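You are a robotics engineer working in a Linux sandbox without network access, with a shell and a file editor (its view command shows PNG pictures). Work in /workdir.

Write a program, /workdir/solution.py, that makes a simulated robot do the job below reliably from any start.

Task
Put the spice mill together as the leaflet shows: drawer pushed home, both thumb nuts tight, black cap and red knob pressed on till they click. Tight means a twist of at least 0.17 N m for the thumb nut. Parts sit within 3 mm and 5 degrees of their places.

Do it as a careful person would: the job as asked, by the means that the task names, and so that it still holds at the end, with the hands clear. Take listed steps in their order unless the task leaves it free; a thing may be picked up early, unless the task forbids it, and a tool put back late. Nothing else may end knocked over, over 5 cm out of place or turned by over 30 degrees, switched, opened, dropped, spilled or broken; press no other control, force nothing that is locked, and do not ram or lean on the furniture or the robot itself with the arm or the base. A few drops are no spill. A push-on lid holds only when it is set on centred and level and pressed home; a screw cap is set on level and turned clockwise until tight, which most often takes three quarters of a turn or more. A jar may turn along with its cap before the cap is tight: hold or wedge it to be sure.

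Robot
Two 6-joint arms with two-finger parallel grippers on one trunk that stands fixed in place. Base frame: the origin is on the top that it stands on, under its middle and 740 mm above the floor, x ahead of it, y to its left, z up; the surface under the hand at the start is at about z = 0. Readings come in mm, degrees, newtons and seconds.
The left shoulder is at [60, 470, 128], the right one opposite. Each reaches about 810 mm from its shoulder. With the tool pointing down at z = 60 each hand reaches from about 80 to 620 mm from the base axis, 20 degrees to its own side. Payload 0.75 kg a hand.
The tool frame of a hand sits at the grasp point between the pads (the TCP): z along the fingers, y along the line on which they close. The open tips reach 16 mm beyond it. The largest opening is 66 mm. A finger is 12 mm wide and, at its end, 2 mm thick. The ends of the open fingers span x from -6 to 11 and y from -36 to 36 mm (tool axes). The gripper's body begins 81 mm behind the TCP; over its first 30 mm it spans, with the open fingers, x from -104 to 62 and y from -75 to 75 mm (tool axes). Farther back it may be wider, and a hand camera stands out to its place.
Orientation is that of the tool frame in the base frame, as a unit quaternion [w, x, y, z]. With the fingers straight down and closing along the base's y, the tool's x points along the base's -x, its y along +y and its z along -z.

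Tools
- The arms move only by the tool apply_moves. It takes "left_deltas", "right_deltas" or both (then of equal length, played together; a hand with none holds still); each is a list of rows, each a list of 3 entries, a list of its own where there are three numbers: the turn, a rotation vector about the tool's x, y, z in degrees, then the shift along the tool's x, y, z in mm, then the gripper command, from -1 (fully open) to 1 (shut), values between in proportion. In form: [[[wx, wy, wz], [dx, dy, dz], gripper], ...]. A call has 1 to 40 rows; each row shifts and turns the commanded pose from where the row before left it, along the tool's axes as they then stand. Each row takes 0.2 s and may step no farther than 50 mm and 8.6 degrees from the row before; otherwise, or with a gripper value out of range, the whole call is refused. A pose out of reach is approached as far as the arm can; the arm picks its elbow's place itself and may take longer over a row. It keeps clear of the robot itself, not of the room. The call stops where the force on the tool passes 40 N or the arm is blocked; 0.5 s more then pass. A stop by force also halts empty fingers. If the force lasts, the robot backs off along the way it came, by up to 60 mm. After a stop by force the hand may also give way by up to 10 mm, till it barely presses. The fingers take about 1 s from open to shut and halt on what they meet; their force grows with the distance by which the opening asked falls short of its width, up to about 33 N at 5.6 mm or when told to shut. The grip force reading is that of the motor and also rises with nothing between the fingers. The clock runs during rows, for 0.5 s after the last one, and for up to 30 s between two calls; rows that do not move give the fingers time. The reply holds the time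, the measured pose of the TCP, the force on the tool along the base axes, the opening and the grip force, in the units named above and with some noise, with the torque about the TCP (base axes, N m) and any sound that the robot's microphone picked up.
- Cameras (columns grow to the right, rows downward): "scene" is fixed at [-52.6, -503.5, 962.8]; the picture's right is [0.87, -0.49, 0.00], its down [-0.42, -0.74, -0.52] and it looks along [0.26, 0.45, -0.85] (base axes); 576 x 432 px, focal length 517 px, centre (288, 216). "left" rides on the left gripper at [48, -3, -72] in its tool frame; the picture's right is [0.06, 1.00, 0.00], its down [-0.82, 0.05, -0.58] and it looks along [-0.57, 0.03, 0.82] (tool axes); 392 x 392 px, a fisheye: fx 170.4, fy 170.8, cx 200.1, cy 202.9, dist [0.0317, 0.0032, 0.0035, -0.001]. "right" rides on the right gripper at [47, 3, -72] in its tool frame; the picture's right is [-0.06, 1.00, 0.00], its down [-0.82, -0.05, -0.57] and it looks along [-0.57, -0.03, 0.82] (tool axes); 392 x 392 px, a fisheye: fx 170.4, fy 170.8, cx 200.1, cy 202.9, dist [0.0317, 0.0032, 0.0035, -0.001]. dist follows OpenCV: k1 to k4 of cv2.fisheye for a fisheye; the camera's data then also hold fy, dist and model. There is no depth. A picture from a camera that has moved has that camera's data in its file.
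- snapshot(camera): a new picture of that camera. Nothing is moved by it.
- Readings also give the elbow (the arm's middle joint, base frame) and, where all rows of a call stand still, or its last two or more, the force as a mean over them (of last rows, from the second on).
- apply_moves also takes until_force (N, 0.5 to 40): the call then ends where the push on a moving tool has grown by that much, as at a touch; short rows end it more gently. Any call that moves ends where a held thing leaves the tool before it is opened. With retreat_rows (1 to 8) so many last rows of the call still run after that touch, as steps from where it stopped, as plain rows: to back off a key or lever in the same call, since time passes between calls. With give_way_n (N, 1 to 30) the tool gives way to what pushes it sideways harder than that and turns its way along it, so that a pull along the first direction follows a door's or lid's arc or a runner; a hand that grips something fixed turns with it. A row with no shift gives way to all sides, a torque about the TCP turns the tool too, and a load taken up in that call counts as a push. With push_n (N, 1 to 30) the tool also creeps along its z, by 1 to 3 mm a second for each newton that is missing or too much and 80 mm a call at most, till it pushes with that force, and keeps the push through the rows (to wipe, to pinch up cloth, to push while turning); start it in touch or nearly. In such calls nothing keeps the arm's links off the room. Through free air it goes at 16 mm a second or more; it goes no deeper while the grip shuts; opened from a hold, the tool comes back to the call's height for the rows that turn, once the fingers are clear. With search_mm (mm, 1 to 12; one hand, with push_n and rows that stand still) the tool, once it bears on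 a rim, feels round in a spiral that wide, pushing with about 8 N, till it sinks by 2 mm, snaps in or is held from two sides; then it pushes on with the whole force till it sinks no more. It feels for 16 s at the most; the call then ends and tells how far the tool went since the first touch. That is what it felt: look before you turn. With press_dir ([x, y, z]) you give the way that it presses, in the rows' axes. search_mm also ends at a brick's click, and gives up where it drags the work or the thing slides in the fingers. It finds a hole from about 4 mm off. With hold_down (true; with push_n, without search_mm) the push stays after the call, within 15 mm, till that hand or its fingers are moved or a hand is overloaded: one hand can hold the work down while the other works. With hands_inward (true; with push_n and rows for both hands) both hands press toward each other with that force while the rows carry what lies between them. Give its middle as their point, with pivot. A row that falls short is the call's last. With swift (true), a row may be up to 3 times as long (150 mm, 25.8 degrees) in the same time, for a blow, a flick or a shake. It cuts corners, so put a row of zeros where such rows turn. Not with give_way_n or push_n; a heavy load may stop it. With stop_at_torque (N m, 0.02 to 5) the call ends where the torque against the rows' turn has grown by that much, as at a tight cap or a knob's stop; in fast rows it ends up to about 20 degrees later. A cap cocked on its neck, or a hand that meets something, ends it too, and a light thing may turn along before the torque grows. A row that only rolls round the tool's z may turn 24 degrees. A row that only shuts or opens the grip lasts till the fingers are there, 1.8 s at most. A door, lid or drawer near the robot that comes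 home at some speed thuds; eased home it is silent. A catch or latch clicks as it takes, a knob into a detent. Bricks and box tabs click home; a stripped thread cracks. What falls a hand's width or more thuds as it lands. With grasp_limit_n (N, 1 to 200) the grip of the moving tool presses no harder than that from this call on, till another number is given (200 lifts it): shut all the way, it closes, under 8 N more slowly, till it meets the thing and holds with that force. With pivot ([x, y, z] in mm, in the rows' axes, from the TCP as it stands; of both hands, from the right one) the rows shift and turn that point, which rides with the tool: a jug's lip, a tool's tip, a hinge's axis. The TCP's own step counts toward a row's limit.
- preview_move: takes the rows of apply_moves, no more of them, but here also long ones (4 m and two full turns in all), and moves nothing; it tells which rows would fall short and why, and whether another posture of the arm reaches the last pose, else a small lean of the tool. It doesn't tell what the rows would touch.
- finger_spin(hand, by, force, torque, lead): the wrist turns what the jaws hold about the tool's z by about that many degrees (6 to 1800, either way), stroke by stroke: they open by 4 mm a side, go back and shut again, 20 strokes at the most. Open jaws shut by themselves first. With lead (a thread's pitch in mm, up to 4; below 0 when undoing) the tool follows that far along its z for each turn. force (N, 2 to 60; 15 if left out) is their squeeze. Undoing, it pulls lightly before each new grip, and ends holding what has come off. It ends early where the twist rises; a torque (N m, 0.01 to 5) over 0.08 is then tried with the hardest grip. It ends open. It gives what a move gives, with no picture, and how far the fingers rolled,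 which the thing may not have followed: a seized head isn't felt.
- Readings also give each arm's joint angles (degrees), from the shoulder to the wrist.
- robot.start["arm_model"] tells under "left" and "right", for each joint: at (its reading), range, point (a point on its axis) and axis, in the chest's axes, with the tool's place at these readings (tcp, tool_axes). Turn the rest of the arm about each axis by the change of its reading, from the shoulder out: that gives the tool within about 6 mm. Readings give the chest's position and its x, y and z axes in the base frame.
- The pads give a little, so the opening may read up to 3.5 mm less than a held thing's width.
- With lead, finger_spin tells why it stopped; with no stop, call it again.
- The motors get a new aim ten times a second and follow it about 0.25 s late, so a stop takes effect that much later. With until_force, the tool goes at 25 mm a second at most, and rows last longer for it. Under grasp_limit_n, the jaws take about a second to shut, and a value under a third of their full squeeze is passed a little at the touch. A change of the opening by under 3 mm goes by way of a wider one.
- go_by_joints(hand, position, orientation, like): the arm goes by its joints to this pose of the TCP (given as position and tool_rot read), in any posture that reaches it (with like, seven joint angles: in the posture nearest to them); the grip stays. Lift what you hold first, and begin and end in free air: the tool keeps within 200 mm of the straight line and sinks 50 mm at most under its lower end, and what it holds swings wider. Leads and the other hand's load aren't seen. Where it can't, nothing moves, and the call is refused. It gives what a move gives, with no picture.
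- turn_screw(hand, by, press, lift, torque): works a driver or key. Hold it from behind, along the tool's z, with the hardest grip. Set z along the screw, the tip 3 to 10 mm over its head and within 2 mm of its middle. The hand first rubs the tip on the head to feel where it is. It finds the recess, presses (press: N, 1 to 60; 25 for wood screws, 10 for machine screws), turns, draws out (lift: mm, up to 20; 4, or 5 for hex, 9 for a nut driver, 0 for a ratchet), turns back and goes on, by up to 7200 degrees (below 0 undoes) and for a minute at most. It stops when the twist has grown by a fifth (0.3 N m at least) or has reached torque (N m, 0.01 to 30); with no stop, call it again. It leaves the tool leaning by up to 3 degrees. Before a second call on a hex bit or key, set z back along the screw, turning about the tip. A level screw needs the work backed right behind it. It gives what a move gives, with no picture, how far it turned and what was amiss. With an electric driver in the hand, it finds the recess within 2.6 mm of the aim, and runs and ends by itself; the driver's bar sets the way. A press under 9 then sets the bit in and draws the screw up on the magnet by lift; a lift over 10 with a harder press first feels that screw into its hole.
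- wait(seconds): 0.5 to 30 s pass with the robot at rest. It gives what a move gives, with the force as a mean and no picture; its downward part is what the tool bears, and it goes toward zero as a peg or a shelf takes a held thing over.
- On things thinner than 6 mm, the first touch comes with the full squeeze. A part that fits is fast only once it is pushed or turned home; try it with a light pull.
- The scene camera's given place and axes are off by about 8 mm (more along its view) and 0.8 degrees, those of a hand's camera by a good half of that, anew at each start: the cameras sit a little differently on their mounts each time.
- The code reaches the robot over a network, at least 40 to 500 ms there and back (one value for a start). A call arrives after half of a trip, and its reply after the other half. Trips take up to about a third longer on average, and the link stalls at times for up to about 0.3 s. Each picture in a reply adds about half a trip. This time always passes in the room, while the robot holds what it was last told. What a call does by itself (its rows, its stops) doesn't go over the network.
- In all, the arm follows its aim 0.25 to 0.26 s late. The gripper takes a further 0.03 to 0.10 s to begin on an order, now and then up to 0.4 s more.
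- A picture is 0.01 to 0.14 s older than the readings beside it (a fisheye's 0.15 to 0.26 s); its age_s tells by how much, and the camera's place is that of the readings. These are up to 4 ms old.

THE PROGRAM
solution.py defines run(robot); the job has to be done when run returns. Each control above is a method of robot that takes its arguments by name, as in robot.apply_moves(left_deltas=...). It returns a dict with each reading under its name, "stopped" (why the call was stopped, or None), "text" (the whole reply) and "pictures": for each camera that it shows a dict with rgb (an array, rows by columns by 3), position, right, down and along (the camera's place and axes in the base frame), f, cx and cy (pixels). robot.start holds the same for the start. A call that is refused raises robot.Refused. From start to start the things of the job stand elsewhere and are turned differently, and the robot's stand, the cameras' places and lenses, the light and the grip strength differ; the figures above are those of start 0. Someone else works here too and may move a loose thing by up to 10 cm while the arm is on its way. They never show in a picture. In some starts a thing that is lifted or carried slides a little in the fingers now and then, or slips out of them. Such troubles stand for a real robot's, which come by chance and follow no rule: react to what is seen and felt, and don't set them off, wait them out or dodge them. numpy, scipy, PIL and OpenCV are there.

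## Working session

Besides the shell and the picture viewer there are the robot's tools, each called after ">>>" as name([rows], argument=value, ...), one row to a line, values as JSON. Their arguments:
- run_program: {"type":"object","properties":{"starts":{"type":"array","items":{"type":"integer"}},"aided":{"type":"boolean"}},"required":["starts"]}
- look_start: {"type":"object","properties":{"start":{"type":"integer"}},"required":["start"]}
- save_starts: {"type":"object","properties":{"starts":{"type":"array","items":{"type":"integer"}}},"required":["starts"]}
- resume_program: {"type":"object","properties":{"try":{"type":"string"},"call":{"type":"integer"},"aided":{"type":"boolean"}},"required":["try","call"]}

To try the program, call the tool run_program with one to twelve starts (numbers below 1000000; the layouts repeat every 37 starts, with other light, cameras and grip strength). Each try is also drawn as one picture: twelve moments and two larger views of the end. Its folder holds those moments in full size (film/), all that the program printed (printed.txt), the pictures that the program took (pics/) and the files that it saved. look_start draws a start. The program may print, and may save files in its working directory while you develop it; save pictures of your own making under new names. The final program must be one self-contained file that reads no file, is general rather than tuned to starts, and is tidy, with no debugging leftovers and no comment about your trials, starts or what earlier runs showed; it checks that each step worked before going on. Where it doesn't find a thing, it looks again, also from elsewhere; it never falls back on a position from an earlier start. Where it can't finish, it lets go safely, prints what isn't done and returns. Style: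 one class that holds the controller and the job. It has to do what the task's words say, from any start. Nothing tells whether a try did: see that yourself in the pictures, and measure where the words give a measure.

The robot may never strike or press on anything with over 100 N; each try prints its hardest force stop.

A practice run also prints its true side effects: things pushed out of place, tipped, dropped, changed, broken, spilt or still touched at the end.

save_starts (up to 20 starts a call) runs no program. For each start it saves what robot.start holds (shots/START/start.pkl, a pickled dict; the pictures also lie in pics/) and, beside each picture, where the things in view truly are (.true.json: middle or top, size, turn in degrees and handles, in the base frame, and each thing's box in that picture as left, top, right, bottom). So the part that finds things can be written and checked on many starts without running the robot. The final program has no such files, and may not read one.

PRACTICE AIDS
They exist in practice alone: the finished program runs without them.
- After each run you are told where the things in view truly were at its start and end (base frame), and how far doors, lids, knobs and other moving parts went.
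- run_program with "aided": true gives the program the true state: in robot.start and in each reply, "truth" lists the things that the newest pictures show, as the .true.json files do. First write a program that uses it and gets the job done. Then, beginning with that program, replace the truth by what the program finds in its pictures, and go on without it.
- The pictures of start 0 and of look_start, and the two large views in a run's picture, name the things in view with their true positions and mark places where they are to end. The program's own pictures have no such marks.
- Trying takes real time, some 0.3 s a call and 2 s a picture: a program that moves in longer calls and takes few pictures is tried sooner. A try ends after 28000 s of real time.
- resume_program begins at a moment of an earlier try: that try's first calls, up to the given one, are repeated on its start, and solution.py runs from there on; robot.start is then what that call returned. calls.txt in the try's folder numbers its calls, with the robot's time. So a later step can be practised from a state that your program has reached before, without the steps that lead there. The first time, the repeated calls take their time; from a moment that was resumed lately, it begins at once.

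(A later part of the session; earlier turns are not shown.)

```bash
cd /workdir; cat src/a_geom.py src/b_shape.py
```

```text
"""Puts the spice mill together in the order of its leaflet.

Lengths are in mm and angles in degrees; a pose is a 4 x 4 matrix. The parts are
found by fitting the edges of their models to the hand cameras' pictures.
"""
from contextlib import suppress
from types import SimpleNamespace as Record

import cv2
import numpy as np
from scipy.optimize import least_squares
from scipy.spatial import cKDTree
from scipy.spatial.transform import Rotation

X, Y, Z = np.eye(3)
norm = np.linalg.norm


# ---------------------------------------------------------------- geometry

def unit(v):
    return v / np.maximum(norm(v, axis=-1, keepdims=True), 1e-9)


def rot(vector):
    vector = np.radians(np.asarray(vector, float))
    if vector.ndim == 1:
        return cv2.Rodrigues(vector)[0]
    return Rotation.from_rotvec(vector).as_matrix()


def rotvec(matrix):
    return np.degrees(Rotation.from_matrix(matrix[..., :3, :3]).as_rotvec())


def pose(position=(0, 0, 0), rotation=np.eye(3)):
    out = np.zeros(np.shape(position)[:-1] + (4, 4))
    out[..., :3, :3], out[..., :3, 3], out[..., 3, 3] = rotation, position, 1
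    return out


def shift(x=0.0, y=0.0, z=0.0):
    return pose((x, y, z))


def turn(vector, about=(0, 0, 0)):
    rotation = rot(vector)
    return pose(about - rotation @ about, rotation)


def inv(frame):
    back = np.swapaxes(frame[..., :3, :3], -1, -2)
    return pose(-(back @ frame[..., :3, 3:])[..., 0], back)


def apply(frame, points):
    """Points of a frame in the outer frame; a stack of frames gives a stack of results."""
    origin = frame[:3, 3] if frame.ndim == 2 else frame[:, None, :3, 3]
    return np.asarray(points, float) @ np.swapaxes(frame[..., :3, :3], -1, -2) + origin


def nudge(frame, step, about=(0, 0, 0)):
    """Shifts by step[:3] and turns by step[3:] round a point of the frame, in outer axes."""
    return shift(*step[:3]) @ turn(step[3:], apply(frame, about)) @ frame


def angle(a, b):
    return float(np.degrees(np.arccos(np.clip(unit(a) @ unit(b), -1, 1))))


def swing(a, b):
    """The shortest rotation vector that takes direction a to direction b."""
    return unit(np.cross(a, b)) * angle(a, b)


def heading(v):
    return float(np.degrees(np.arctan2(v[1], v[0])))


def wrap(degrees, period=360.0):
    return (degrees + period / 2) % period - period / 2


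def hand_rotation(yaw, lean=0.0):
    """Fingers down; the hand camera looks toward yaw, and the fingers lean that way."""
    return rot(Z * yaw) @ rot(-Y * lean) @ np.diag([-1.0, 1.0, -1.0])


def between(a, b, share):
    return pose(a[:3, 3] + share * (b - a)[:3, 3],
                rot(share * rotvec(b[:3, :3] @ a[:3, :3].T)) @ a[:3, :3])


def tilt_of(frame):
    return angle(frame[:3, 2], Z)


# ---------------------------------------------------------------- shapes

def box(x, y, z, cut=False, edges=True, mouth=Z):
    """A block; one that is cut out of the solids before it is open toward mouth."""
    low, high = np.array([x, y, z], float).T
    return Record(kind='box', low=low, high=high, cut=cut, edges=edges, beyond=30 * cut * mouth)


def lathe(profile, at=(0, 0), cut=False, edges=True, axis=2):
    """A solid of revolution from (height, radius) pairs; it runs along z, or along y."""
    frame = shift(at[0], at[1]) if axis == 2 else shift(at[0], 0, at[1]) @ turn(-90 * X)
    return Record(kind='lathe', profile=np.array(profile, float), frame=frame, cut=cut,
                  edges=edges)


def rod(radius, low, high, **more):
    return lathe([(low, radius), (high, radius)], **more)


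def depth_in(solid, points):
    """About how far the points lie inside a solid; below zero outside."""
    if solid.kind == 'box':
        d = np.minimum(points - (solid.low + np.minimum(solid.beyond, 0)),
                       solid.high + np.maximum(solid.beyond, 0) - points)
        return np.minimum(np.minimum(d[..., 0], d[..., 1]), d[..., 2])
    local = apply(inv(solid.frame), points)
    heights, radii = solid.profile.T
    z = local[..., 2]
    across = np.interp(z, heights, radii) - np.hypot(local[..., 0], local[..., 1])
    return np.minimum(across, np.minimum(z - heights[0], heights[-1] + 30 * solid.cut - z))


def depth_in_shape(form, points):
    depth = np.full(points.shape[:-1], -1e3)
    for solid in form.solids:
        inside = depth_in(solid, points)
        if solid.cut:
            depth = np.minimum(depth, -inside - 0.01)
        else:
            depth = np.maximum(depth, inside)
    return depth


def shape(solids, spacing=5.0, probes=30):
    """Samples the creases of the solids, and notes the cones whose outline depends on the view."""
    points, tangents, cones, corners = [], [], [], []
    for solid in solids:
        if solid.kind == 'box':
            ends = (solid.low, solid.high)
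            corners += ends
            for a in range(3 * solid.edges):
                b, c = (a + 1) % 3, (a + 2) % 3
                count = int(round((solid.high[a] - solid.low[a]) / spacing))
                for i, j in ((0, 0), (0, 1), (1, 0), (1, 1)):
                    line = np.zeros((count, 3))
                    line[:, a] = np.interp(np.arange(count) + 0.5, (0, count),
                                           (solid.low[a], solid.high[a]))
                    line[:, b], line[:, c] = ends[i][b], ends[j][c]
                    points.append(line)
                    tangents.append(np.tile(np.eye(3)[a], (count, 1)))
            continue
        profile, widest = solid.profile, solid.profile[:, 1].max()
        corners += list(apply(solid.frame, [(-widest, -widest, profile[0, 0]),
                                            (widest, widest, profile[-1, 0])]))
        if not solid.edges:
            continue
        slopes = np.arctan2(*np.diff(profile, axis=0).T[::-1])
        bends = np.abs(np.diff(np.r_[np.pi / 2, slopes, -np.pi / 2]))
        for (z, r), bend in zip(profile, bends):
            if bend > np.radians(32) and r > 1:
                a = np.linspace(0, 2 * np.pi, max(10, int(2 * np.pi * r / spacing)), False)
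                ring = np.c_[r * np.cos(a), r * np.sin(a), np.full(len(a), z)]
                points.append(apply(solid.frame, ring))
                tangents.append(np.c_[-np.sin(a), np.cos(a), 0 * a] @ solid.frame[:3, :3].T)
        for (z0, r0), (z1, r1) in zip(profile, profile[1:]):
            if not solid.cut and z1 - z0 > 0.5:
                count = max(1, int(round(np.hypot(z1 - z0, r1 - r0) / spacing * 1.5)))
                along = (np.arange(count) + 0.5) / count
                cones.append((solid.frame, z0 + along * (z1 - z0), r0 + along * (r1 - r0),
                              (r1 - r0) / (z1 - z0)))
    low, high = np.min(corners, axis=0), np.max(corners, axis=0)
    form = Record(solids=solids, cones=cones, low=low, high=high, middle=(low + high) / 2,
                  reach=norm(high - low) / 2, spacing=spacing,
                  probes=np.linspace(0, 1, probes) ** 1.4)
    points = np.vstack(points or [np.zeros((0, 3))])
    tangents = np.vstack(tangents or [np.zeros((0, 3))])
    keep = np.abs(depth_in_shape(form, points)) < 0.1
    form.points, form.tangents = points[keep], tangents[keep]
    cloud = np.random.default_rng(0).uniform(low, high, (1500, 3))
    form.core = cloud[np.argsort(-depth_in_shape(form, cloud))[:60]]
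    return form


def wire(points, tangents, middle=(0, 0, 0)):
    """A shape that is nothing but these runs of edge points."""
    return Record(points=np.vstack(points), tangents=np.vstack(tangents), cones=[], solids=[],
                  low=np.zeros(3), high=np.zeros(3), middle=np.array(middle, float))


def edges_seen_from(form, eye):
    """Crease and outline points with their tangents; the eye is given in the shape's frame."""
    points, tangents = [form.points], [form.tangents]
    for frame, z, r, slope in form.cones:
        e = apply(inv(frame), eye)
        cosine = (r[0] + slope * (e[2] - z[0])) / max(np.hypot(e[0], e[1]), 1e-6)
        if abs(cosine) < 1:
            for side in (-1, 1):
                a = np.arctan2(e[1], e[0]) + side * np.arccos(cosine)
                out = np.array([np.cos(a), np.sin(a), 0.0])
                points.append(apply(frame, r[:, None] * out + z[:, None] * Z))
                tangents.append(np.tile(frame[:3, :3] @ unit(slope * out + Z), (len(z), 1)))
    return np.vstack(points), np.vstack(tangents)


def hidden_by(form, points, eye):
    """Which points the shape hides from the eye; all in the shape's frame."""
    way = eye - points
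    length = norm(way, axis=1)
    way = way / length[:, None]
    safe = np.where(np.abs(way) < 1e-9, 1e-9, way)
    a, b = (form.low - points) / safe, (form.high - points) / safe
    first = np.maximum(np.minimum(a, b).max(1), 0.4)
    last = np.minimum(np.maximum(a, b).min(1), length)
    hidden = np.zeros(len(points), bool)
    through = np.flatnonzero(last > first)
    if len(through):
        t = first[through, None] + (last - first)[through, None] * form.probes
        samples = points[through, None] + t[..., None] * way[through, None]
        hidden[through] = (depth_in_shape(form, samples) > 0.15).any(1)
    return hidden
```

```bash
cd /workdir && cat src/c_arm.py src/d_vis.py src/e_hand.py src/f_parts.py
```

```text
# ---------------------------------------------------------------- arm kinematics

UPPER_ARM = np.array([59.55, 0.0, 300.0])
FOREARM = 300.0
WRIST_TO_TCP = 199.7
JOINT_LOW = np.array([-150.0, -100.0, 16.0, -150.0, 8.0, -174.0])
JOINT_HIGH = np.array([150.0, 69.0, 170.0, 150.0, 123.0, 174.0])
FLANGE_TO_TOOL = np.array([[0.0, 0.0, 1.0], [0.0, 1.0, 0.0], [-1.0, 0.0, 0.0]])


def arm_chain(shoulder, q):
    """The elbow, the wrist and the tool's pose; joints are counted as on the right arm."""
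    q = np.asarray(q, float).T[..., None]
    upper = rot(Z * q[0]) @ rot(Y * q[1])
    fore = upper @ rot(Y * (q[2] - 90))
    tool = fore @ rot(X * q[3]) @ rot(Y * q[4]) @ rot(X * q[5]) @ FLANGE_TO_TOOL
    elbow = shoulder + upper @ UPPER_ARM
    wrist = elbow + FOREARM * fore[..., 0]
    return elbow, wrist, pose(wrist + WRIST_TO_TCP * tool[..., 2], tool)


def solve_arm(shoulder, tool):
    """Joint angles with the elbow up and the wrist bent down; None when out of reach."""
    wrist = tool[:3, 3] - WRIST_TO_TCP * tool[:3, 2] - shoulder
    out, span, upper = np.hypot(wrist[0], wrist[1]), norm(wrist), norm(UPPER_ARM)
    if not 60 < span < upper + FOREARM:
        return None
    crook = np.degrees(np.arctan2(UPPER_ARM[0], UPPER_ARM[2]))
    rise = np.arccos((upper ** 2 + span ** 2 - FOREARM ** 2) / (2 * upper * span))
    bend = np.arccos((span ** 2 - upper ** 2 - FOREARM ** 2) / (2 * upper * FOREARM))
    q0 = heading(wrist)
    q1 = np.degrees(np.arctan2(out, wrist[2]) - rise) - crook
    q2 = np.degrees(bend) + crook
    m = (rot(Z * q0) @ rot(Y * (q1 + q2 - 90))).T @ tool[:3, :3] @ FLANGE_TO_TOOL.T
    hand = np.degrees([np.arctan2(m[1, 0], -m[2, 0]), np.arccos(np.clip(m[0, 0], -1, 1)),
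                       np.arctan2(m[0, 1], m[0, 2])])
    return np.array([q0, q1, q2, *hand])


# ---------------------------------------------------------------- pictures

def lens_of(picture):
    k = np.asarray(picture.get('dist', np.zeros(4)), float)
    return Record(focal=np.array([picture['f'], picture.get('fy', picture['f'])]), k=k,
                  centre=np.array([picture['cx'], picture['cy']]),
                  fisheye=picture.get('model') == 'fisheye')


def bent(lens, theta):
    if not lens.fisheye:
        return np.tan(np.minimum(theta, 1.5))
    k, t = lens.k, theta * theta
    return theta * (1 + t * (k[0] + t * (k[1] + t * (k[2] + t * k[3]))))


def project(lens, points):
    """Pixels of points given in the camera's frame."""
    r = np.hypot(points[..., 0], points[..., 1]) + 1e-9
    scale = bent(lens, np.minimum(np.arctan2(r, points[..., 2]), 1.7)) / r
    return points[..., :2] * scale[..., None] * lens.focal + lens.centre


def rays(lens, pixels):
    """Unit directions of pixels in the camera's frame."""
    flat = (np.asarray(pixels, float) - lens.centre) / lens.focal
    r = norm(flat, axis=-1, keepdims=True) + 1e-9
    table = np.linspace(0, 1.5, 600)
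    theta = np.interp(r, bent(lens, table), table)
    return np.concatenate([flat / r * np.sin(theta), np.cos(theta)], -1)


def sample(image, pixels):
    """Bilinear values of an image at an array of pixels; zero outside."""
    flat = pixels.reshape(-1, 2).astype(np.float32)
    count = len(flat)
    flat = np.vstack([flat, np.zeros((-count % 512 or 512, 2), np.float32)])
    values = cv2.remap(image, flat.reshape(-1, 512, 2), None, cv2.INTER_LINEAR)
    values = values.reshape(len(flat), -1)[:count]
    return values.reshape(pixels.shape[:-1] + image.shape[2:])


def prepare(picture):
    """A view: a picture's colours and gradients, with its lens."""
    rgb = picture['rgb'].astype(np.float32) / 255
    lab = cv2.cvtColor(rgb, cv2.COLOR_RGB2Lab)
    soft = cv2.GaussianBlur(lab, (0, 0), 0.6)
    gx = cv2.Scharr(soft, cv2.CV_32F, 1, 0) / 32
    gy = cv2.Scharr(soft, cv2.CV_32F, 0, 1) / 32
    tensor = np.dstack([(gx * gx - gy * gy).sum(2), 2 * (gx * gy).sum(2),
                        (gx * gx + gy * gy).sum(2)])
    lens = lens_of(picture)
    rows, columns = np.indices(lab.shape[:2])
    radius = np.hypot(columns - lens.centre[0], rows - lens.centre[1])
    free = (radius < 192 if lens.fisheye else radius >= 0).astype(np.float32)
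    return Record(rgb=rgb, lab=lab, gx=gx, gy=gy, tensor=tensor, lens=lens, free=free, fields={})


def edge_field(view, blur):
    """Edge direction, as a doubled angle, weighted by how clear the edge is."""
    if blur not in view.fields:
        field = view.tensor[..., :2] / (view.tensor[..., 2:] + 4.0) * view.free[..., None]
        view.fields[blur] = cv2.GaussianBlur(field, (0, 0), blur) if blur else field
    return view.fields[blur]


def visible_edges(view, form, place, covers=(), most=None):
    """Edge points and tangents of a shape at a place in the camera's frame that show there."""
    eye = inv(place)[:3, 3]
    points, tangents = edges_seen_from(form, eye)
    if most:
        keep = slice(None, None, 1 + len(points) // most)
    else:
        keep = sample(view.free, project(view.lens, apply(place, points))) > 0.9
    points, tangents = points[keep], tangents[keep]
    keep = ~hidden_by(form, points, eye)
    for other, other_place in covers:
        back = inv(other_place)
        keep[keep] = ~hidden_by(other, apply(back @ place, points[keep]), back[:3, 3])
    return points[keep], tangents[keep]


def image_normals(lens, points, tangents):
    """Pixels and edge normals for points and tangents in the camera's frame, and how much
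    of the tangent's length shows."""
    pixels = project(lens, points)
    along = project(lens, points + 0.1 * tangents) - pixels
    length = norm(along, axis=-1)
    shown = length * norm(points, axis=-1) / (0.1 * lens.focal[0])
    along = along / np.maximum(length, 1e-9)[..., None]
    return pixels, np.stack([along[..., 1], -along[..., 0]], -1), np.minimum(shown, 1)


def edge_support(view, pixels, normals, blur):
    """From -1 to 1: whether the picture has an edge there that runs the same way."""
    field = sample(edge_field(view, blur), pixels)
    nx, ny = normals[..., 0], normals[..., 1]
    return field[..., 0] * (nx * nx - ny * ny) + field[..., 1] * 2 * nx * ny


def outline_scores(view, form, places, blur, covers=()):
    """For a stack of like places in the camera's frame: the edges' support, and their count."""
    points, tangents = visible_edges(view, form, places[0], covers, 120)
    _, normals, shown = image_normals(view.lens, apply(places[0], points),
                                      tangents @ places[0][:3, :3].T)
    pixels = project(view.lens, apply(places, points).astype(np.float32))
    return (edge_support(view, pixels, normals, blur) @ shown, sample(view.free, pixels) @ shown)


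def edge_peaks(view, pixels, normals, reach):
    """Offsets and strengths of the edges that cross each normal within reach."""
    offsets = np.arange(-np.ceil(reach), np.ceil(reach) + 0.1, 0.5)
    at = pixels[:, None] + offsets[:, None] * normals[:, None]
    gx, gy = sample(view.gx, at), sample(view.gy, at)
    nx, ny = normals[:, 0, None, None], normals[:, 1, None, None]
    across = ((gx * nx + gy * ny) ** 2).sum(2)
    along = ((gx * ny - gy * nx) ** 2).sum(2)
    size = np.sqrt(across)
    before, here, after = size[:, :-2], size[:, 1:-1], size[:, 2:]
    where = offsets[1:-1] + 0.25 * (after - before) / np.maximum(2 * here - before - after, 1e-6)
    clear = np.maximum(across - 3 * along, 0) / (across + 3.0) * (size / (size + 6.0)) ** 0.5
    peak = (here > before) & (here >= after)
    return np.where(peak, where, 0), clear[:, 1:-1] * peak * sample(view.free, at)[:, 1:-1]


def evidence(view, form, place, covers=()):
    """How much of a shape's outline the picture bears out, by length and in every direction."""
    points, tangents = visible_edges(view, form, place, covers)
    if len(points) < 10:
        return 0.0
    pixels, normals, shown = image_normals(view.lens, apply(place, points),
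                                           tangents @ place[:3, :3].T)
    where, strength = edge_peaks(view, pixels, normals, 3)
    support = (strength * np.exp(-0.5 * (where / 0.9) ** 2)).max(1)
    scale = view.lens.focal[0] / norm(apply(place, form.middle))
    step = form.spacing * scale
    apart = pixels[:, None] - pixels
    crowd = np.exp(-0.5 * (((apart * normals).sum(2) / 1.2) ** 2 + (norm(apart, axis=2) / step) ** 2))
    length = 2.5 * step / crowd.sum(1) * np.minimum(1, 2 * shown)
    spread = (normals.T * length) @ normals + 1e-6 * np.eye(2)
    weakest = np.linalg.eigvals(np.linalg.solve(spread, (normals.T * length * support) @ normals))
    return float(length @ (support - 0.12) / (3.2 * scale * (form.high - form.low).sum())
                 + 0.4 * weakest.real.min())


def fit_edges(items, layout, sigma, reaches=(4, 3, 2, 1.5, 1.2), start=None):
    """Finds the numbers x for which the models' edges best lie on those in the pictures.

    items are (view, shape, covers); layout(x) gives each item's place in its camera's
    frame, covers are (shape, place) in the same frame, and sigma is the spread of x round zero.
    """
    sigma = np.asarray(sigma, float)
    x = np.zeros(len(sigma)) if start is None else np.array(start, float)
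    prior = np.diag(sigma ** -2.0)
    steps = np.diag(np.minimum(sigma, 1.0) * 0.02)
    edges, information, support, counts = None, prior, [], []
    for stage, reach in enumerate(reaches):
        places = layout(x)
        if stage % 2 == 0:
            edges = [visible_edges(view, form, place, covers)
                     for (view, form, covers), place in zip(items, places)]
        moved = [layout(x + step) for step in steps]
        slopes, wheres, strengths, counts = [], [], [], []
        for i, ((view, _, _), (points, tangents)) in enumerate(zip(items, edges)):
            inside = apply(places[i], points)
            pixels, normals, shown = image_normals(view.lens, inside,
                                                   tangents @ places[i][:3, :3].T)
            others = np.array([apply(m[i], points) for m in moved])
            slopes.append(((project(view.lens, others) - pixels) * normals).sum(2).T
                          / np.diag(steps))
            where, strength = edge_peaks(view, pixels, normals, 1.5 * reach + 1)
            wheres.append(where)
            strengths.append(strength * np.minimum(1, 1.5 * shown)[:, None])
            counts.append(len(points))
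        slope, where, strength = np.vstack(slopes), np.vstack(wheres), np.vstack(strengths)
        change = np.zeros(len(x))
        for width in reach * np.array([1.0, 0.8, 0.65, 0.5, 0.5]):
            miss = where - (slope @ change)[:, None]
            liking = strength * np.exp(-0.5 * (miss / width) ** 2)
            support = liking.max(1, initial=0)
            sharp = liking ** 3
            target = (sharp * where).sum(1) / (sharp.sum(1) + 1e-12)
            weight = support / max(0.6, width) ** 2
            information = (slope.T * weight) @ slope + prior
            change = np.linalg.solve(information, slope.T @ (weight * target) - prior @ x)
        x = x + change
    parts = np.split(support, np.cumsum(counts)[:-1])
    return Record(x=x, score=float(support.sum() / (len(support) + 5)), information=information,
                  scores=[float(p.sum() / (len(p) + 5)) for p in parts], counts=counts,
                  oddness=float(x @ prior @ x))


# ---------------------------------------------------------------- the hand

TIP = 16.0
PAD_X, PAD_Z = 3.5, 10.0
FINGER_LINES = (((8.5, 0, 16), (-1.1, 0, 16), 6), ((-1.1, 0, 16), (-24, 6.33, -47.1), 24),
                ((8.5, 2.28, 16), (16.74, 18.87, -24.1), 16))
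FINGER_CORNERS = np.array([(8.5, 0, 16), (-1.1, 0, 16), (8.5, 2.3, 16), (-27, 6.5, -56),
                           (-20, 8, -80), (20, 23, -36), (30, 24, -45), (33, 24, -55),
                           (30, 5, -47), (20, 26, -80)])


def finger_edges(width):
    """The fingers' outline as the hand camera sees it, in the tool's frame."""
    points, tangents = [], []
    for side in (-1, 1):
        for a, b, count in FINGER_LINES:
            a, b = ((np.array(p) + Y * width / 2) * (1, side, 1) for p in (a, b))
            along = (np.arange(count)[:, None] + 0.7) / (count + 0.4)
            points.append(a + along * (b - a))
            tangents.append(np.tile(unit(b - a), (count, 1)))
    return wire(points, tangents)


def mask_fingers(view, mount, width):
    """Marks the fingers and the gripper's body as not free in a hand camera's view."""
    taken = np.zeros(view.free.shape, np.uint8)
    along = np.linspace(0, 1, 8)[:, None, None, None]
    for side in (-1, 1):
        corners = (FINGER_CORNERS + Y * width / 2) * (1, side, 1)
        filled = (corners[:, None] * along + corners[None] * (1 - along)).reshape(-1, 3)
        pixels = project(view.lens, apply(inv(mount), filled))
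        cv2.fillConvexPoly(taken, cv2.convexHull(np.round(pixels).astype(np.int32)), 1)
    taken[335:] = 1
    view.free = view.free * (cv2.dilate(taken, np.ones((5, 5), np.uint8)) == 0)
    view.fields = {}


def find_mount(views, nominal):
    """The camera's true seat on the hand, from views that show the fingers."""
    forms = [finger_edges(view.width) for view in views]
    offsets = np.stack(np.meshgrid(*[np.arange(-13, 14, 1.0)] * 3), -1).reshape(-1, 3)
    score = -0.0002 * (offsets ** 2).sum(1)
    for view, form in zip(views, forms):
        pixels, normals, _ = image_normals(view.lens,
                                           apply(inv(nominal), form.points - offsets[:, None]),
                                           (form.tangents @ nominal[:3, :3])[None])
        score = score + edge_support(view, pixels, normals, 1.0).mean(1)
    found = fit_edges([(view, form, ()) for view, form in zip(views, forms)],
                      lambda x: [inv(nudge(nominal, x))] * len(views),
                      (12, 12, 12, 1, 1, 1), (2, 1.5, 1.2, 1.2),
                      np.r_[offsets[score.argmax()], 0, 0, 0])
    return nudge(nominal, found.x), found.score


def hand_balls(width):
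    """Balls (x, y, z, radius) that fill the hand, in the tool's frame."""
    balls = []
    for z in (14.5, 11, 7, 2, -4, -11, -18, -25, -34, -45, -58, -70):
        back = min(TIP - z, 66)
        radius = min(1.15 + 0.157 * back, 10)
        low, high = -1.1 - 0.363 * back + radius, 8.5 + 0.2 * back - radius
        if -40 < z < 0:
            balls += [(x, side * (width / 2 + 0.1 * back + 2 * radius - 2), z, 2)
                      for x in (low - radius + 2, high + radius - 2) for side in (-1, 1)]
        high += 9 * (z < -40)
        for x in np.linspace(low, high, 2 + int((high - low) / radius / 1.6)):
            balls += [(x, side * (width / 2 + 0.1 * back + radius), z, radius) for side in (-1, 1)]
    balls += [(x, y, -92, 15) for x in (-20, 0, 20) for y in np.linspace(-62, 62, 8)]
    balls += [(x, y, -76, 10) for x in (-14, 14) for y in np.linspace(-60, 60, 7)]
    balls += [(52, 0, -78, 13), (38, 0, -88, 10), (-80, 0, -128, 30), (-50, 0, -130, 22),
              (0, 0, -125, 34), (0, 0, -160, 36), (0, 0, -200, 40)]
    balls = np.array(balls, float)
    balls[:, 3] += 0.04 * np.maximum(-balls[:, 2], 0)
    return balls


# ---------------------------------------------------------------- the things on the table

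STUDS = (-42.0, 42.0)
CRANK_THROW = 70.0
DRAWER_NOSE, DRAWER_KNOB = np.array([0, 55.5, 0]), np.array([0, -55, 18.5])
SPINDLE_SQUARE, KNOB_SEAT = np.array([0, 0, 162.5]), np.array([CRANK_THROW, 0, 157])
LEAFLET_LEAN = 27.0
HOLDERS = {'spindle': shift(70, 75, 6), 'bridge': shift(-43, 15, 25)}

MILL = shape([box((-70, 70), (-115, 60), (0, 12)), box((-52.2, 52.2), (-52.2, 52.2), (12, 80)),
              box((-36, 36), (-52.25, -52.2), (57, 72)),
              box((-25, 25), (-25, 25), (74, 80), cut=True), rod(18, 52, 74, cut=True),
              box((-29.7, 29.7), (-52.2, 44), (12, 52), cut=True, mouth=-Y),
              rod(8, 55, 64), rod(4.5, 57, 64, cut=True)]
             + [rod(6, 80, 127.5, at=(x, 0)) for x in STUDS]
             + [rod(3, 127.5, 148, at=(x, 0)) for x in STUDS], 5.0, 45)
WORKS_BOARD = shape([box((-120, 120), (-115, 115), (0, 17))], 9.0, 8)
CRANK_BOARD = shape([box((-100, 100), (-80, 80), (0, 10))], 7.0, 8)
LEAFLET = shape([box((-210, 210), (0, 1), (0, 297))], 12.0, 4)

DRAWER = shape([box((-27.7, 27.7), (-33.2, 55.5), (0, 35.5)),
                box((-29.4, 29.4), (-37.7, -33.2), (0, 35.5)),
                box((-23.9, 23.9), (-33.2, 51.8), (3.7, 35.5), cut=True),
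                lathe([(-55, 4.5), (-52.3, 7.4), (-37.7, 3.2)], at=(0, 18.5), axis=1)], 4.0, 45)
RING = shape([rod(17, 0, 8), box((-24, 24), (-24, 24), (8, 14)), rod(18.5, 14, 26),
              rod(15, 0, 26, cut=True)], 3.0)
SPINDLE = shape([rod(4, 0, 8.5), lathe([(8.5, 13), (21, 13), (36.6, 6)]), rod(4.1, 36.6, 95.3),
                 box((-3, 3), (-3, 3), (95.3, 110.6)), rod(2.6, 110.6, 121)], 2.5)
HOPPER = shape([lathe([(0, 22.4), (10.5, 22.4), (27, 28.3), (45.5, 29)]),
                lathe([(0, 20.2), (10.5, 20.2), (27, 26.3), (45.5, 27.4)], cut=True)], 3.5, 60)
BRIDGE = shape([box((-54, 54), (-11, 11), (0, 8)), rod(4.4, 0, 8, cut=True)]
               + [rod(3.4, 0, 8, at=(x, 0), cut=True) for x in STUDS], 3.0)
NUT = shape([rod(7, 0, 5), rod(12.4, 5, 14), rod(3, 0, 14, cut=True)], 2.0)
SPACER = shape([rod(9, 0, 17.5), rod(4.4, 0, 17.5, cut=True)], 2.0)
CRANK = shape([rod(11, 0, 14), box((0, 71), (-7.9, 7.9), (0, 4)), rod(7.9, 0, 4, at=(71, 0)),
               rod(3.8, 4, 19, at=(CRANK_THROW, 0)), rod(2.5, 19, 21, at=(CRANK_THROW, 0), edges=False),
               box((-3.1, 3.1), (-3.1, 3.1), (0, 14), cut=True)], 2.5)
KNOB = shape([lathe([(0, 9), (16, 9), (21, 12), (30.3, 12.6), (36, 8)]), rod(3.7, 0, 0.4)], 2.2)
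CAP = shape([rod(8, 0, 14), lathe([(14, 6), (16, 1)], edges=False), rod(2.8, 0, 0.4)], 1.8)

MILL_BULK = shape([box((-54, 54), (-54, 54), (0, 82), edges=False),
                   box((-56, 56), (-28, 28), (82, 150), edges=False)], probes=8)
POLE = shape([rod(55, 0, 90, edges=False), rod(32, 90, 900, edges=False)])
ARM_BASE = shape([rod(105, 0, 25, edges=False), rod(75, 25, 170, edges=False)])
UNSURVEYED = shape([box((100, 900), (-900, 900), (0, 150), edges=False),
                    box((520, 900), (-900, 900), (0, 270), edges=False)])


def part_list():
    """The parts in the leaflet's order.

    tone is the part's lightness, redness and yellowness against the table. seat is its place on
    the mill, and period the turn after which it fits again. It is held at grip, where it is width
    wide, with the hand turned by a multiple of grip_step from grip_yaw. stops are the heights
    over the seat at which it meets something, and rest that to which it sinks without force.
    """
    def part(name, form, tone, seat, period, grip, width, stops, rest=0, grip_yaw=0, grip_step=15):
        return Record(name=name, form=form, tone=tone, seat=shift(*seat), period=period,
                      grip=np.array(grip, float), width=width, stops=stops, rest=rest,
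                      grip_yaw=grip_yaw, grip_step=grip_step, holder=HOLDERS.get(name),
                      place=None, held=None, move=None, lost=False, seated=False, done=False)

    brass = (0.8, 0.09, 0.55)
    return [
        part('drawer', DRAWER, (0.88, 0.12, 0.24), (0, -19.5, 15), 360, (0, -14, 25), 55.4, (),
             grip_yaw=90, grip_step=360),
        part('ring burr', RING, (0.72, 0.01, 0), (0, 0, 67), 90, (0, 0, 22.5), 37, (50, 14)),
        part('spindle', SPINDLE, (0.5, 0.09, 0.2), (0, 0, 56.5), 90, (0, 0, 101), 6, (35.5,),
             grip_step=90),
        part('hopper', HOPPER, (0.45, 0.27, 0.45), (0, 0, 81), 0, (0, 0, 38), 57.5, (97.5, 12)),
        part('bridge', BRIDGE, (0.47, 0.01, 0), (0, 0, 127.5), 180, (0, 0, 4), 22, (50, 20.5),
             grip_step=180),
        part('thumb nut', NUT, brass, (STUDS[0], 0, 135.5), 0, (0, 0, 9.5), 24.6, (12.5,), 5.5),
        part('thumb nut', NUT, brass, (STUDS[1], 0, 135.5), 0, (0, 0, 9.5), 24.6, (12.5,), 5.5),
        part('spacer', SPACER, (1.3, 0.01, 0), (0, 0, 135.5), 0, (0, 0, 11), 18, (42,)),
        part('crank', CRANK, (0.9, 0.01, 0), (0, 0, 153), 360, (0, 0, 11), 22, (24.5,)),
        part('red knob', KNOB, (0.67, 0.5, 0.18), KNOB_SEAT, 0, (0, 0, 26), 24.6, (17,), 3),
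        part('black cap', CAP, (0.42, 0.01, 0), (0, 0, 167.5), 0, (0, 0, 9), 16, (10,), 3)]


def opening_for(part):
    return min(max(part.width + 15, 24), 66)


def off_colour(part, tones):
    """How unlike the part's colour these tones are; about 1 is usual for the part itself."""
    light, red, yellow = part.tone
    return ((np.log(tones[..., 0] / light) / 0.35) ** 2 + ((tones[..., 1] - red) / 0.08) ** 2
            + ((tones[..., 2] - yellow) / (0.07 + 0.35 * yellow)) ** 2)
```

```bash
cd /workdir && cat src/g_move.py
```

```text
# ---------------------------------------------------------------- the controller

TAKE_UP = np.array([0.8, 1.2, 0.9, 0.7, 0.7, 0.6])
RUN_UP = 14.0
GROUND_STEP = 3.0
GROUND = np.stack(np.meshgrid(np.arange(40, 620, GROUND_STEP), np.arange(-560, 570, GROUND_STEP),
                              [0.0], indexing='ij'), -1)[:, :, 0]
APPROACH = 45.0
LEANS = (0, 10, 20, 30, 40, -10, -20, -30)
STEEP_LEANS = LEANS + (45, 50, -40, -45, -50)
DRAWER_ENTRY, DRAWER_LEFT_OUT = 94.5, 49.0
DOWN_AND_IN = np.array([0, 0.6, -0.8])
NUT_GAP, STROKE = 32.0, 120.0
ATTEMPTS = 8
PARK = (290, 480, 270, 0, 0)
SURVEY = ((310, 430, 0, 0), (440, 420, 0, 0), (430, 260, -15, 5), (310, 250, -20, 0),
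          (190, 270, -70, 0), (210, 80, -75, 10), (400, 110, 0, 10), (340, 130, -45, 30))


class Trouble(Exception):
    """A step did not work out; its message says why."""


class MillAssembler:
    """Drives both arms, keeps track of the things on the table and builds the mill."""

    def __init__(self, robot):
        self.robot = robot
        self.clicked = self.mill_lost = False
        self.arms = [self.new_arm('left', 1), self.new_arm('right', -1)]
        self.fixtures = {'unsurveyed': Record(form=UNSURVEYED, place=pose())}
        self.parts = part_list()
        self.views = []
        self.random = np.random.default_rng(0)

    def new_arm(self, name, side):
        start = self.robot.start
        arm = Record(name=name, side=side, shoulder=np.array([60.0, 470.0 * side, 128.0]),
                     mirror=np.array([-side, 1, 1, -side, 1, -side]), offsets=np.zeros(6),
                     base=pose(), grip=-1.0, holding=None, sense=np.ones(6))
        self.read(arm, start)
        arm.aim = arm.q + self.sag(arm, arm.q)
        picture = start['pictures'][name]
        axes = Rotation.from_matrix(np.array([picture[k] for k in ('right', 'down', 'along')]).T)
        arm.mount = (inv(arm_chain(arm.shoulder, arm.q)[2])
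                     @ pose(picture['position'], axes.as_matrix()))
        return arm

    def part(self, form):
        return next(part for part in self.parts if part.form is form)

    def free_arms(self):
        return [arm for arm in self.arms if arm.holding is None]

    # ------------------------------------------------------------ readings and kinematics

    def read(self, arm, reply):
        arm.q = np.delete(reply[arm.name + '_joint angles'], 2) * arm.mirror
        w, x, y, z = reply[arm.name + '_tool_rot']
        tool = pose(reply[arm.name + '_position'], Rotation.from_quat([x, y, z, w]).as_matrix())
        q = solve_arm(arm.shoulder, tool)
        if q is not None and np.abs(q - arm.q).max() < 1:
            arm.q = (arm.q + q) / 2
        arm.width = reply[arm.name + '_width']
        arm.force = np.array(reply[arm.name + '_wrist_force'])
        arm.torque = np.array(reply[arm.name + '_wrist_torque'])
        self.clicked |= any(word in str(reply.get('heard')) for word in ('snap', 'click'))
        part = arm.holding
        if part is not None and arm.grip == 1 and arm.width < max(part.width - 8, 2.5):
            part.place, part.lost, arm.holding = self.tool_at(arm) @ part.held, True, None
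            arm.aim = arm.q
            raise Trouble('the %s slipped out of the fingers' % part.name)

    @staticmethod
    def sag(arm, q):
        """How far the joints' aims lie from the joints when they bear the arm's weight."""
        elbow, wrist, tool = arm_chain(np.zeros(3), q)
        elbow, wrist, tip = (np.hypot(p[..., 0], p[..., 1]) for p in (elbow, wrist, tool[..., 3]))
        weight = 0.6 * wrist + 0.4 * tip
        return np.stack([0 * tip, 0.2 - 0.003 * weight, -0.15 - 0.0009 * (weight - elbow), 0 * tip,
                         -0.002 * (tip - wrist), 0 * tip], -1)

    @staticmethod
    def friction(sag):
        """How far an aim has to lead a joint before it slides; that grows with its load."""
        return np.array([0.16, 0.2, 0.12, 0.18, 0.2, 0.08]) + np.abs(sag) * (0, 0.5, 0.65, 0, 0, 0)

    @staticmethod
    def tool_at(arm, q=None):
        """Where the tool truly is, as far as the calibration knows."""
        return arm.base @ arm_chain(arm.shoulder, (arm.q if q is None else q) + arm.offsets)[2]

    @staticmethod
    def joints_for(arm, tool, spare=0.0):
        """Joint readings that put the tool there, or None; spare keeps off the limits."""
        q = solve_arm(arm.shoulder, inv(arm.base) @ tool)
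        if q is None:
            return None
        q = q - arm.offsets
        return q if np.all((q > JOINT_LOW + spare) & (q < JOINT_HIGH - spare)) else None

    # ------------------------------------------------------------ keeping clear

    def obstacles(self, arm, but=()):
        things = list(self.fixtures.values()) + self.parts
        found = [(thing.form, thing.place) for thing in things
                 if thing.place is not None and not any(thing is other for other in but)]
        return found + [(POLE, pose()), (ARM_BASE, shift(*arm.shoulder[:2]))]

    def clearance(self, arm, q, width, but=(), load=None):
        """For each row of joints, the least gap between the arm with its load and the room."""
        elbow, wrist, tool = arm_chain(arm.shoulder, q + arm.offsets)
        balls = hand_balls(width)
        if load is not None:
            balls = np.vstack([balls, np.c_[load, np.zeros(len(load))]])
        forearm = np.stack([wrist + (elbow - wrist) * k for k in (0.2, 0.4, 0.6)], 1)
        centres = apply(arm.base, np.concatenate([apply(tool, balls[:, :3]), forearm], 1))
        radii = np.r_[balls[:, 3], 40, 40, 40]
        gaps = np.minimum(centres[..., 2] - radii, 40)
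        for form, place in self.obstacles(arm, but):
            near = norm(centres - apply(place, form.middle), axis=-1) - radii < form.reach + 40
            if near.any():
                gap = -depth_in_shape(form, apply(inv(place), centres[near]))
                gaps[near] = np.minimum(gaps[near], gap - radii[np.nonzero(near)[1]])
        return gaps.min(1)

    def route(self, arm, goal):
        """Joint waypoints to the goal that keep well clear of everything, or None."""
        part = arm.holding
        load = None if part is None else apply(part.held, part.form.points[::4])
        ends = np.array([arm.q, goal])
        end_tips = self.tool_at(arm, ends)[:, :3, 3]
        end_gaps = self.clearance(arm, ends, arm.width, [part], load)

        def clear(way):
            path = self.in_steps(way, 2.0)
            tips = self.tool_at(arm, path)[:, None, :3, 3]
            need = end_gaps - 1.5 + 0.2 * norm((tips - end_tips) * (1, 1, 0.2), axis=2)
            gaps = self.clearance(arm, path, arm.width, [part], load)
            return np.all(gaps >= np.minimum(need.min(1), 22))

        if clear(ends):
            return [goal]
        outs, ins = ([way for way in self.ways_out(arm, q) if clear(way)] for q in ends)
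        ways = [out + back[::-1] for out in outs for back in ins]
        ways.sort(key=lambda way: norm(np.diff(way, axis=0)[:, :3], axis=1).sum())
        return next((way[1:] for way in ways[:400] if clear(way)), None)

    def ways_out(self, arm, q):
        """Ways up and aside from a posture, as joint waypoints."""
        tool = self.tool_at(arm, q)
        out = (tool[:3, 3] - arm.shoulder) * (1, 1, 0)
        inward = 360 * unit(out) - out
        offsets = [pull * inward + rise * Z for pull in (0, 0.4, 0.9) for rise in (40, 90, 150, 220)]
        offsets += [rot(Z * yaw) @ (70, 0, rise) for yaw in range(0, 360, 45) for rise in (5, 60)]
        yield [q]
        for offset in offsets:
            way = [self.joints_for(arm, shift(*offset * k) @ tool) for k in (0.25, 0.6, 1)]
            if not any(point is None for point in way):
                yield [q] + way
        for first in (q, self.joints_for(arm, tool @ shift(z=-35))):
            for lift in (10, 20, 35) if first is not None else ():
                yield [q, first, first - lift * np.eye(6)[1]]

    @staticmethod
    def in_steps(way, most):
        legs = [np.linspace(a, b, 2 + int(np.abs(b - a).max() / most))[1:]
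                for a, b in zip(way, way[1:])]
        return np.vstack([way[0]] + legs)

    # ------------------------------------------------------------ moving

    def send(self, arm, steps, **options):
        """Plays steps of the commanded pose; a number among them sets the fingers' opening."""
        rows = []
        for step in steps:
            if np.isscalar(step):
                arm.grip, step = float(np.clip(1 - step / 33, -1, 1)), pose()
            rows.append([rotvec(step).tolist(), step[:3, 3].tolist(), arm.grip])
        for first in range(0, len(rows), 40):
            reply = self.robot.apply_moves(**{arm.name + '_deltas': rows[first:first + 40]},
                                           **options)
            self.read(arm, reply)
            if reply['stopped']:
                break
        return reply

    def steps_along(self, arm, way, stride):
        """Steps that take the joints along these waypoints, aiming ahead of their friction."""
        path = self.in_steps(way, 1.0)
        sags = self.sag(arm, path)
        lag, aims = arm.aim - path[0] - sags[0], [arm.aim]
        for q, move, sag in zip(path[1:], np.diff(path, axis=0), sags[1:]):
            taken_up = np.sign(move) * np.maximum(self.friction(sag), np.sign(move) * lag)
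            lag = lag + (taken_up - lag) * np.minimum(1, np.abs(move) / 0.08)
            aims.append(q + sag + lag)
        aims = self.in_steps(aims, 0.5)
        poses = arm_chain(arm.shoulder, aims)[2]
        steps = inv(poses[:-1]) @ poses[1:]
        cost = np.cumsum(np.r_[0, np.maximum(norm(steps[:, :3, 3], axis=1) / stride,
                                             norm(rotvec(steps), axis=1) / 8.0) + 1e-9])
        marks = np.linspace(0, cost[-1], int(np.ceil(cost[-1])) + 1)
        poses = arm_chain(arm.shoulder, np.array([np.interp(marks, cost, a) for a in aims.T]).T)[2]
        arm.aim = aims[-1]
        return list(inv(poses[:-1]) @ poses[1:])

    def follow(self, arm, way, stride=44.0, **options):
        """Goes along joint waypoints; a joint that slid then has its aim one friction ahead."""
        way = [arm.q] + list(way)
        path = self.in_steps(way, 1.0)
        reply = self.send(arm, self.steps_along(arm, way, stride) + [pose()], **options)
        sag, moved = self.sag(arm, arm.q), arm.q - path[max(0, len(path) - 8)]
        friction = self.friction(sag)
        lead = np.where(np.abs(moved) > 0.12, np.sign(moved) * friction,
                        np.clip(arm.aim - arm.q - sag, -friction, friction))
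        arm.aim = arm.q if reply['stopped'] else arm.q + sag + lead
        return reply

    def relax(self, arm):
        """Puts the aim where it just bears the arm's weight, so that nothing springs back."""
        arm.aim = arm.q + self.sag(arm, arm.q)
        tool = arm_chain(arm.shoulder, arm.aim)[2]
        x, y, z, w = Rotation.from_matrix(tool[:3, :3]).as_quat().tolist()
        with suppress(self.robot.Refused):
            self.read(arm, self.robot.go_by_joints(
                hand=arm.name, position=tool[:3, 3].tolist(), orientation=[w, x, y, z],
                like=np.insert(arm.aim * arm.mirror, 2, 0).tolist()))

    def travel(self, arm, tool):
        goal = self.joints_for(arm, tool)
        way = None if goal is None else self.route(arm, goal)
        if way is None:
            raise Trouble('no clear way for the %s hand' % arm.name)
        if self.follow(arm, way)['stopped']:
            raise Trouble('the %s hand met something on its way' % arm.name)

    def line_to(self, arm, tool):
        here = self.tool_at(arm)
        count = 1 + int(norm((tool - here)[:3, 3]) / 8 + norm(rotvec(inv(here) @ tool)) / 4)
        way = [self.joints_for(arm, between(here, tool, (k + 1) / count)) for k in range(count)]
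        if any(q is None for q in way):
            raise Trouble('the %s hand cannot reach there' % arm.name)
        return way

    def glide(self, arm, tool, stride=20.0, **options):
        return self.follow(arm, self.line_to(arm, tool), stride, **options)

    def reach(self, arm, tool, onward, within=0.7, point=(0, 0, 10)):
        """Comes to a pose with every joint turning the way it will when the hand goes onward.

        That takes up the joints' friction and play alike each time.
        """
        way = self.line_to(arm, shift(*-RUN_UP * onward) @ tool)
        goal = self.line_to(arm, tool)[-1]
        run = goal - way[-1]
        arm.sense = np.where(np.abs(run) > 0.25, np.sign(run), arm.sense)
        way[-1] = goal - arm.sense * np.maximum(np.abs(run), TAKE_UP)
        for tries_left in (2, 1, 0):
            if self.follow(arm, way, 25)['stopped']:
                raise Trouble('the %s hand met something' % arm.name)
            way = way[-1:]
            if tries_left and np.any((goal - arm.q) * arm.sense < 0.25 * TAKE_UP):
                continue
            self.follow(arm, [0.45 * arm.q + 0.55 * goal], 8)
            self.go_on(arm, tool, 8)
            miss = apply(self.tool_at(arm), point) - apply(tool, point)
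            self.note('   reach', miss)
            if norm(miss - 0.7 * (miss @ onward) * onward) < within:
                break

    def go_on(self, arm, tool, stride=5.0, **options):
        """Goes on from where reach ended, without turning a joint back by a little."""
        way = np.array(self.line_to(arm, tool))
        back = (way[-1] - arm.q) * arm.sense
        held = (back < 0) & (back > -0.15)
        way[:, held] = arm.q[held]
        return self.follow(arm, way, stride, **options)

    def close_in(self, arm, tool):
        """Brings the open fingers the last bit of their way, and lets the arm rest there."""
        for _ in range(3):
            self.go_on(arm, tool)
            short = (inv(self.tool_at(arm)) @ tool)[:3, 3]
            self.note('close_in', short)
            if not 1.5 < short[2] < 8:
                break
        if short[2] > 3.5:
            raise Trouble('the fingers came down on something')
        self.relax(arm)

    def lift(self, arm, height=30):
        """Takes the hand straight up; where the arm ends before that, back along the fingers."""
        tool = shift(z=height) @ self.tool_at(arm)
        if self.joints_for(arm, tool) is None:
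            tool = self.tool_at(arm) @ shift(z=-height)
        self.glide(arm, tool, 10)

    def stand(self, arm, x, y, z, yaw, lean):
        """Goes to a pose that is given for the left hand, mirrored for the right one."""
        self.travel(arm, pose((x, y * arm.side, z), hand_rotation(yaw * arm.side, lean)))

    def park(self, arm):
        x, y, z = PARK[:3]
        if norm(self.tool_at(arm)[:3, 3] - (x, y * arm.side, z)) > 40:
            self.stand(arm, *PARK)

    def take_turn(self, arm):
        """Gets the other arm out of this one's way."""
        self.park(self.arms[arm is self.arms[0]])

    def set_opening(self, arm, width, **options):
        if abs(arm.grip - 1 + width / 33) > 0.01 or options:
            self.send(arm, [width], **options)

    def look(self, arm):
        """A view from the hand's camera, with the fingers masked."""
        view = prepare(self.robot.snapshot(camera=arm.name)['pictures'][arm.name])
        view.arm, view.q, view.width, view.sightings = arm, arm.q, arm.width, {}
        view.camera = self.tool_at(arm) @ arm.mount
        mask_fingers(view, arm.mount, arm.width)
        return view
```

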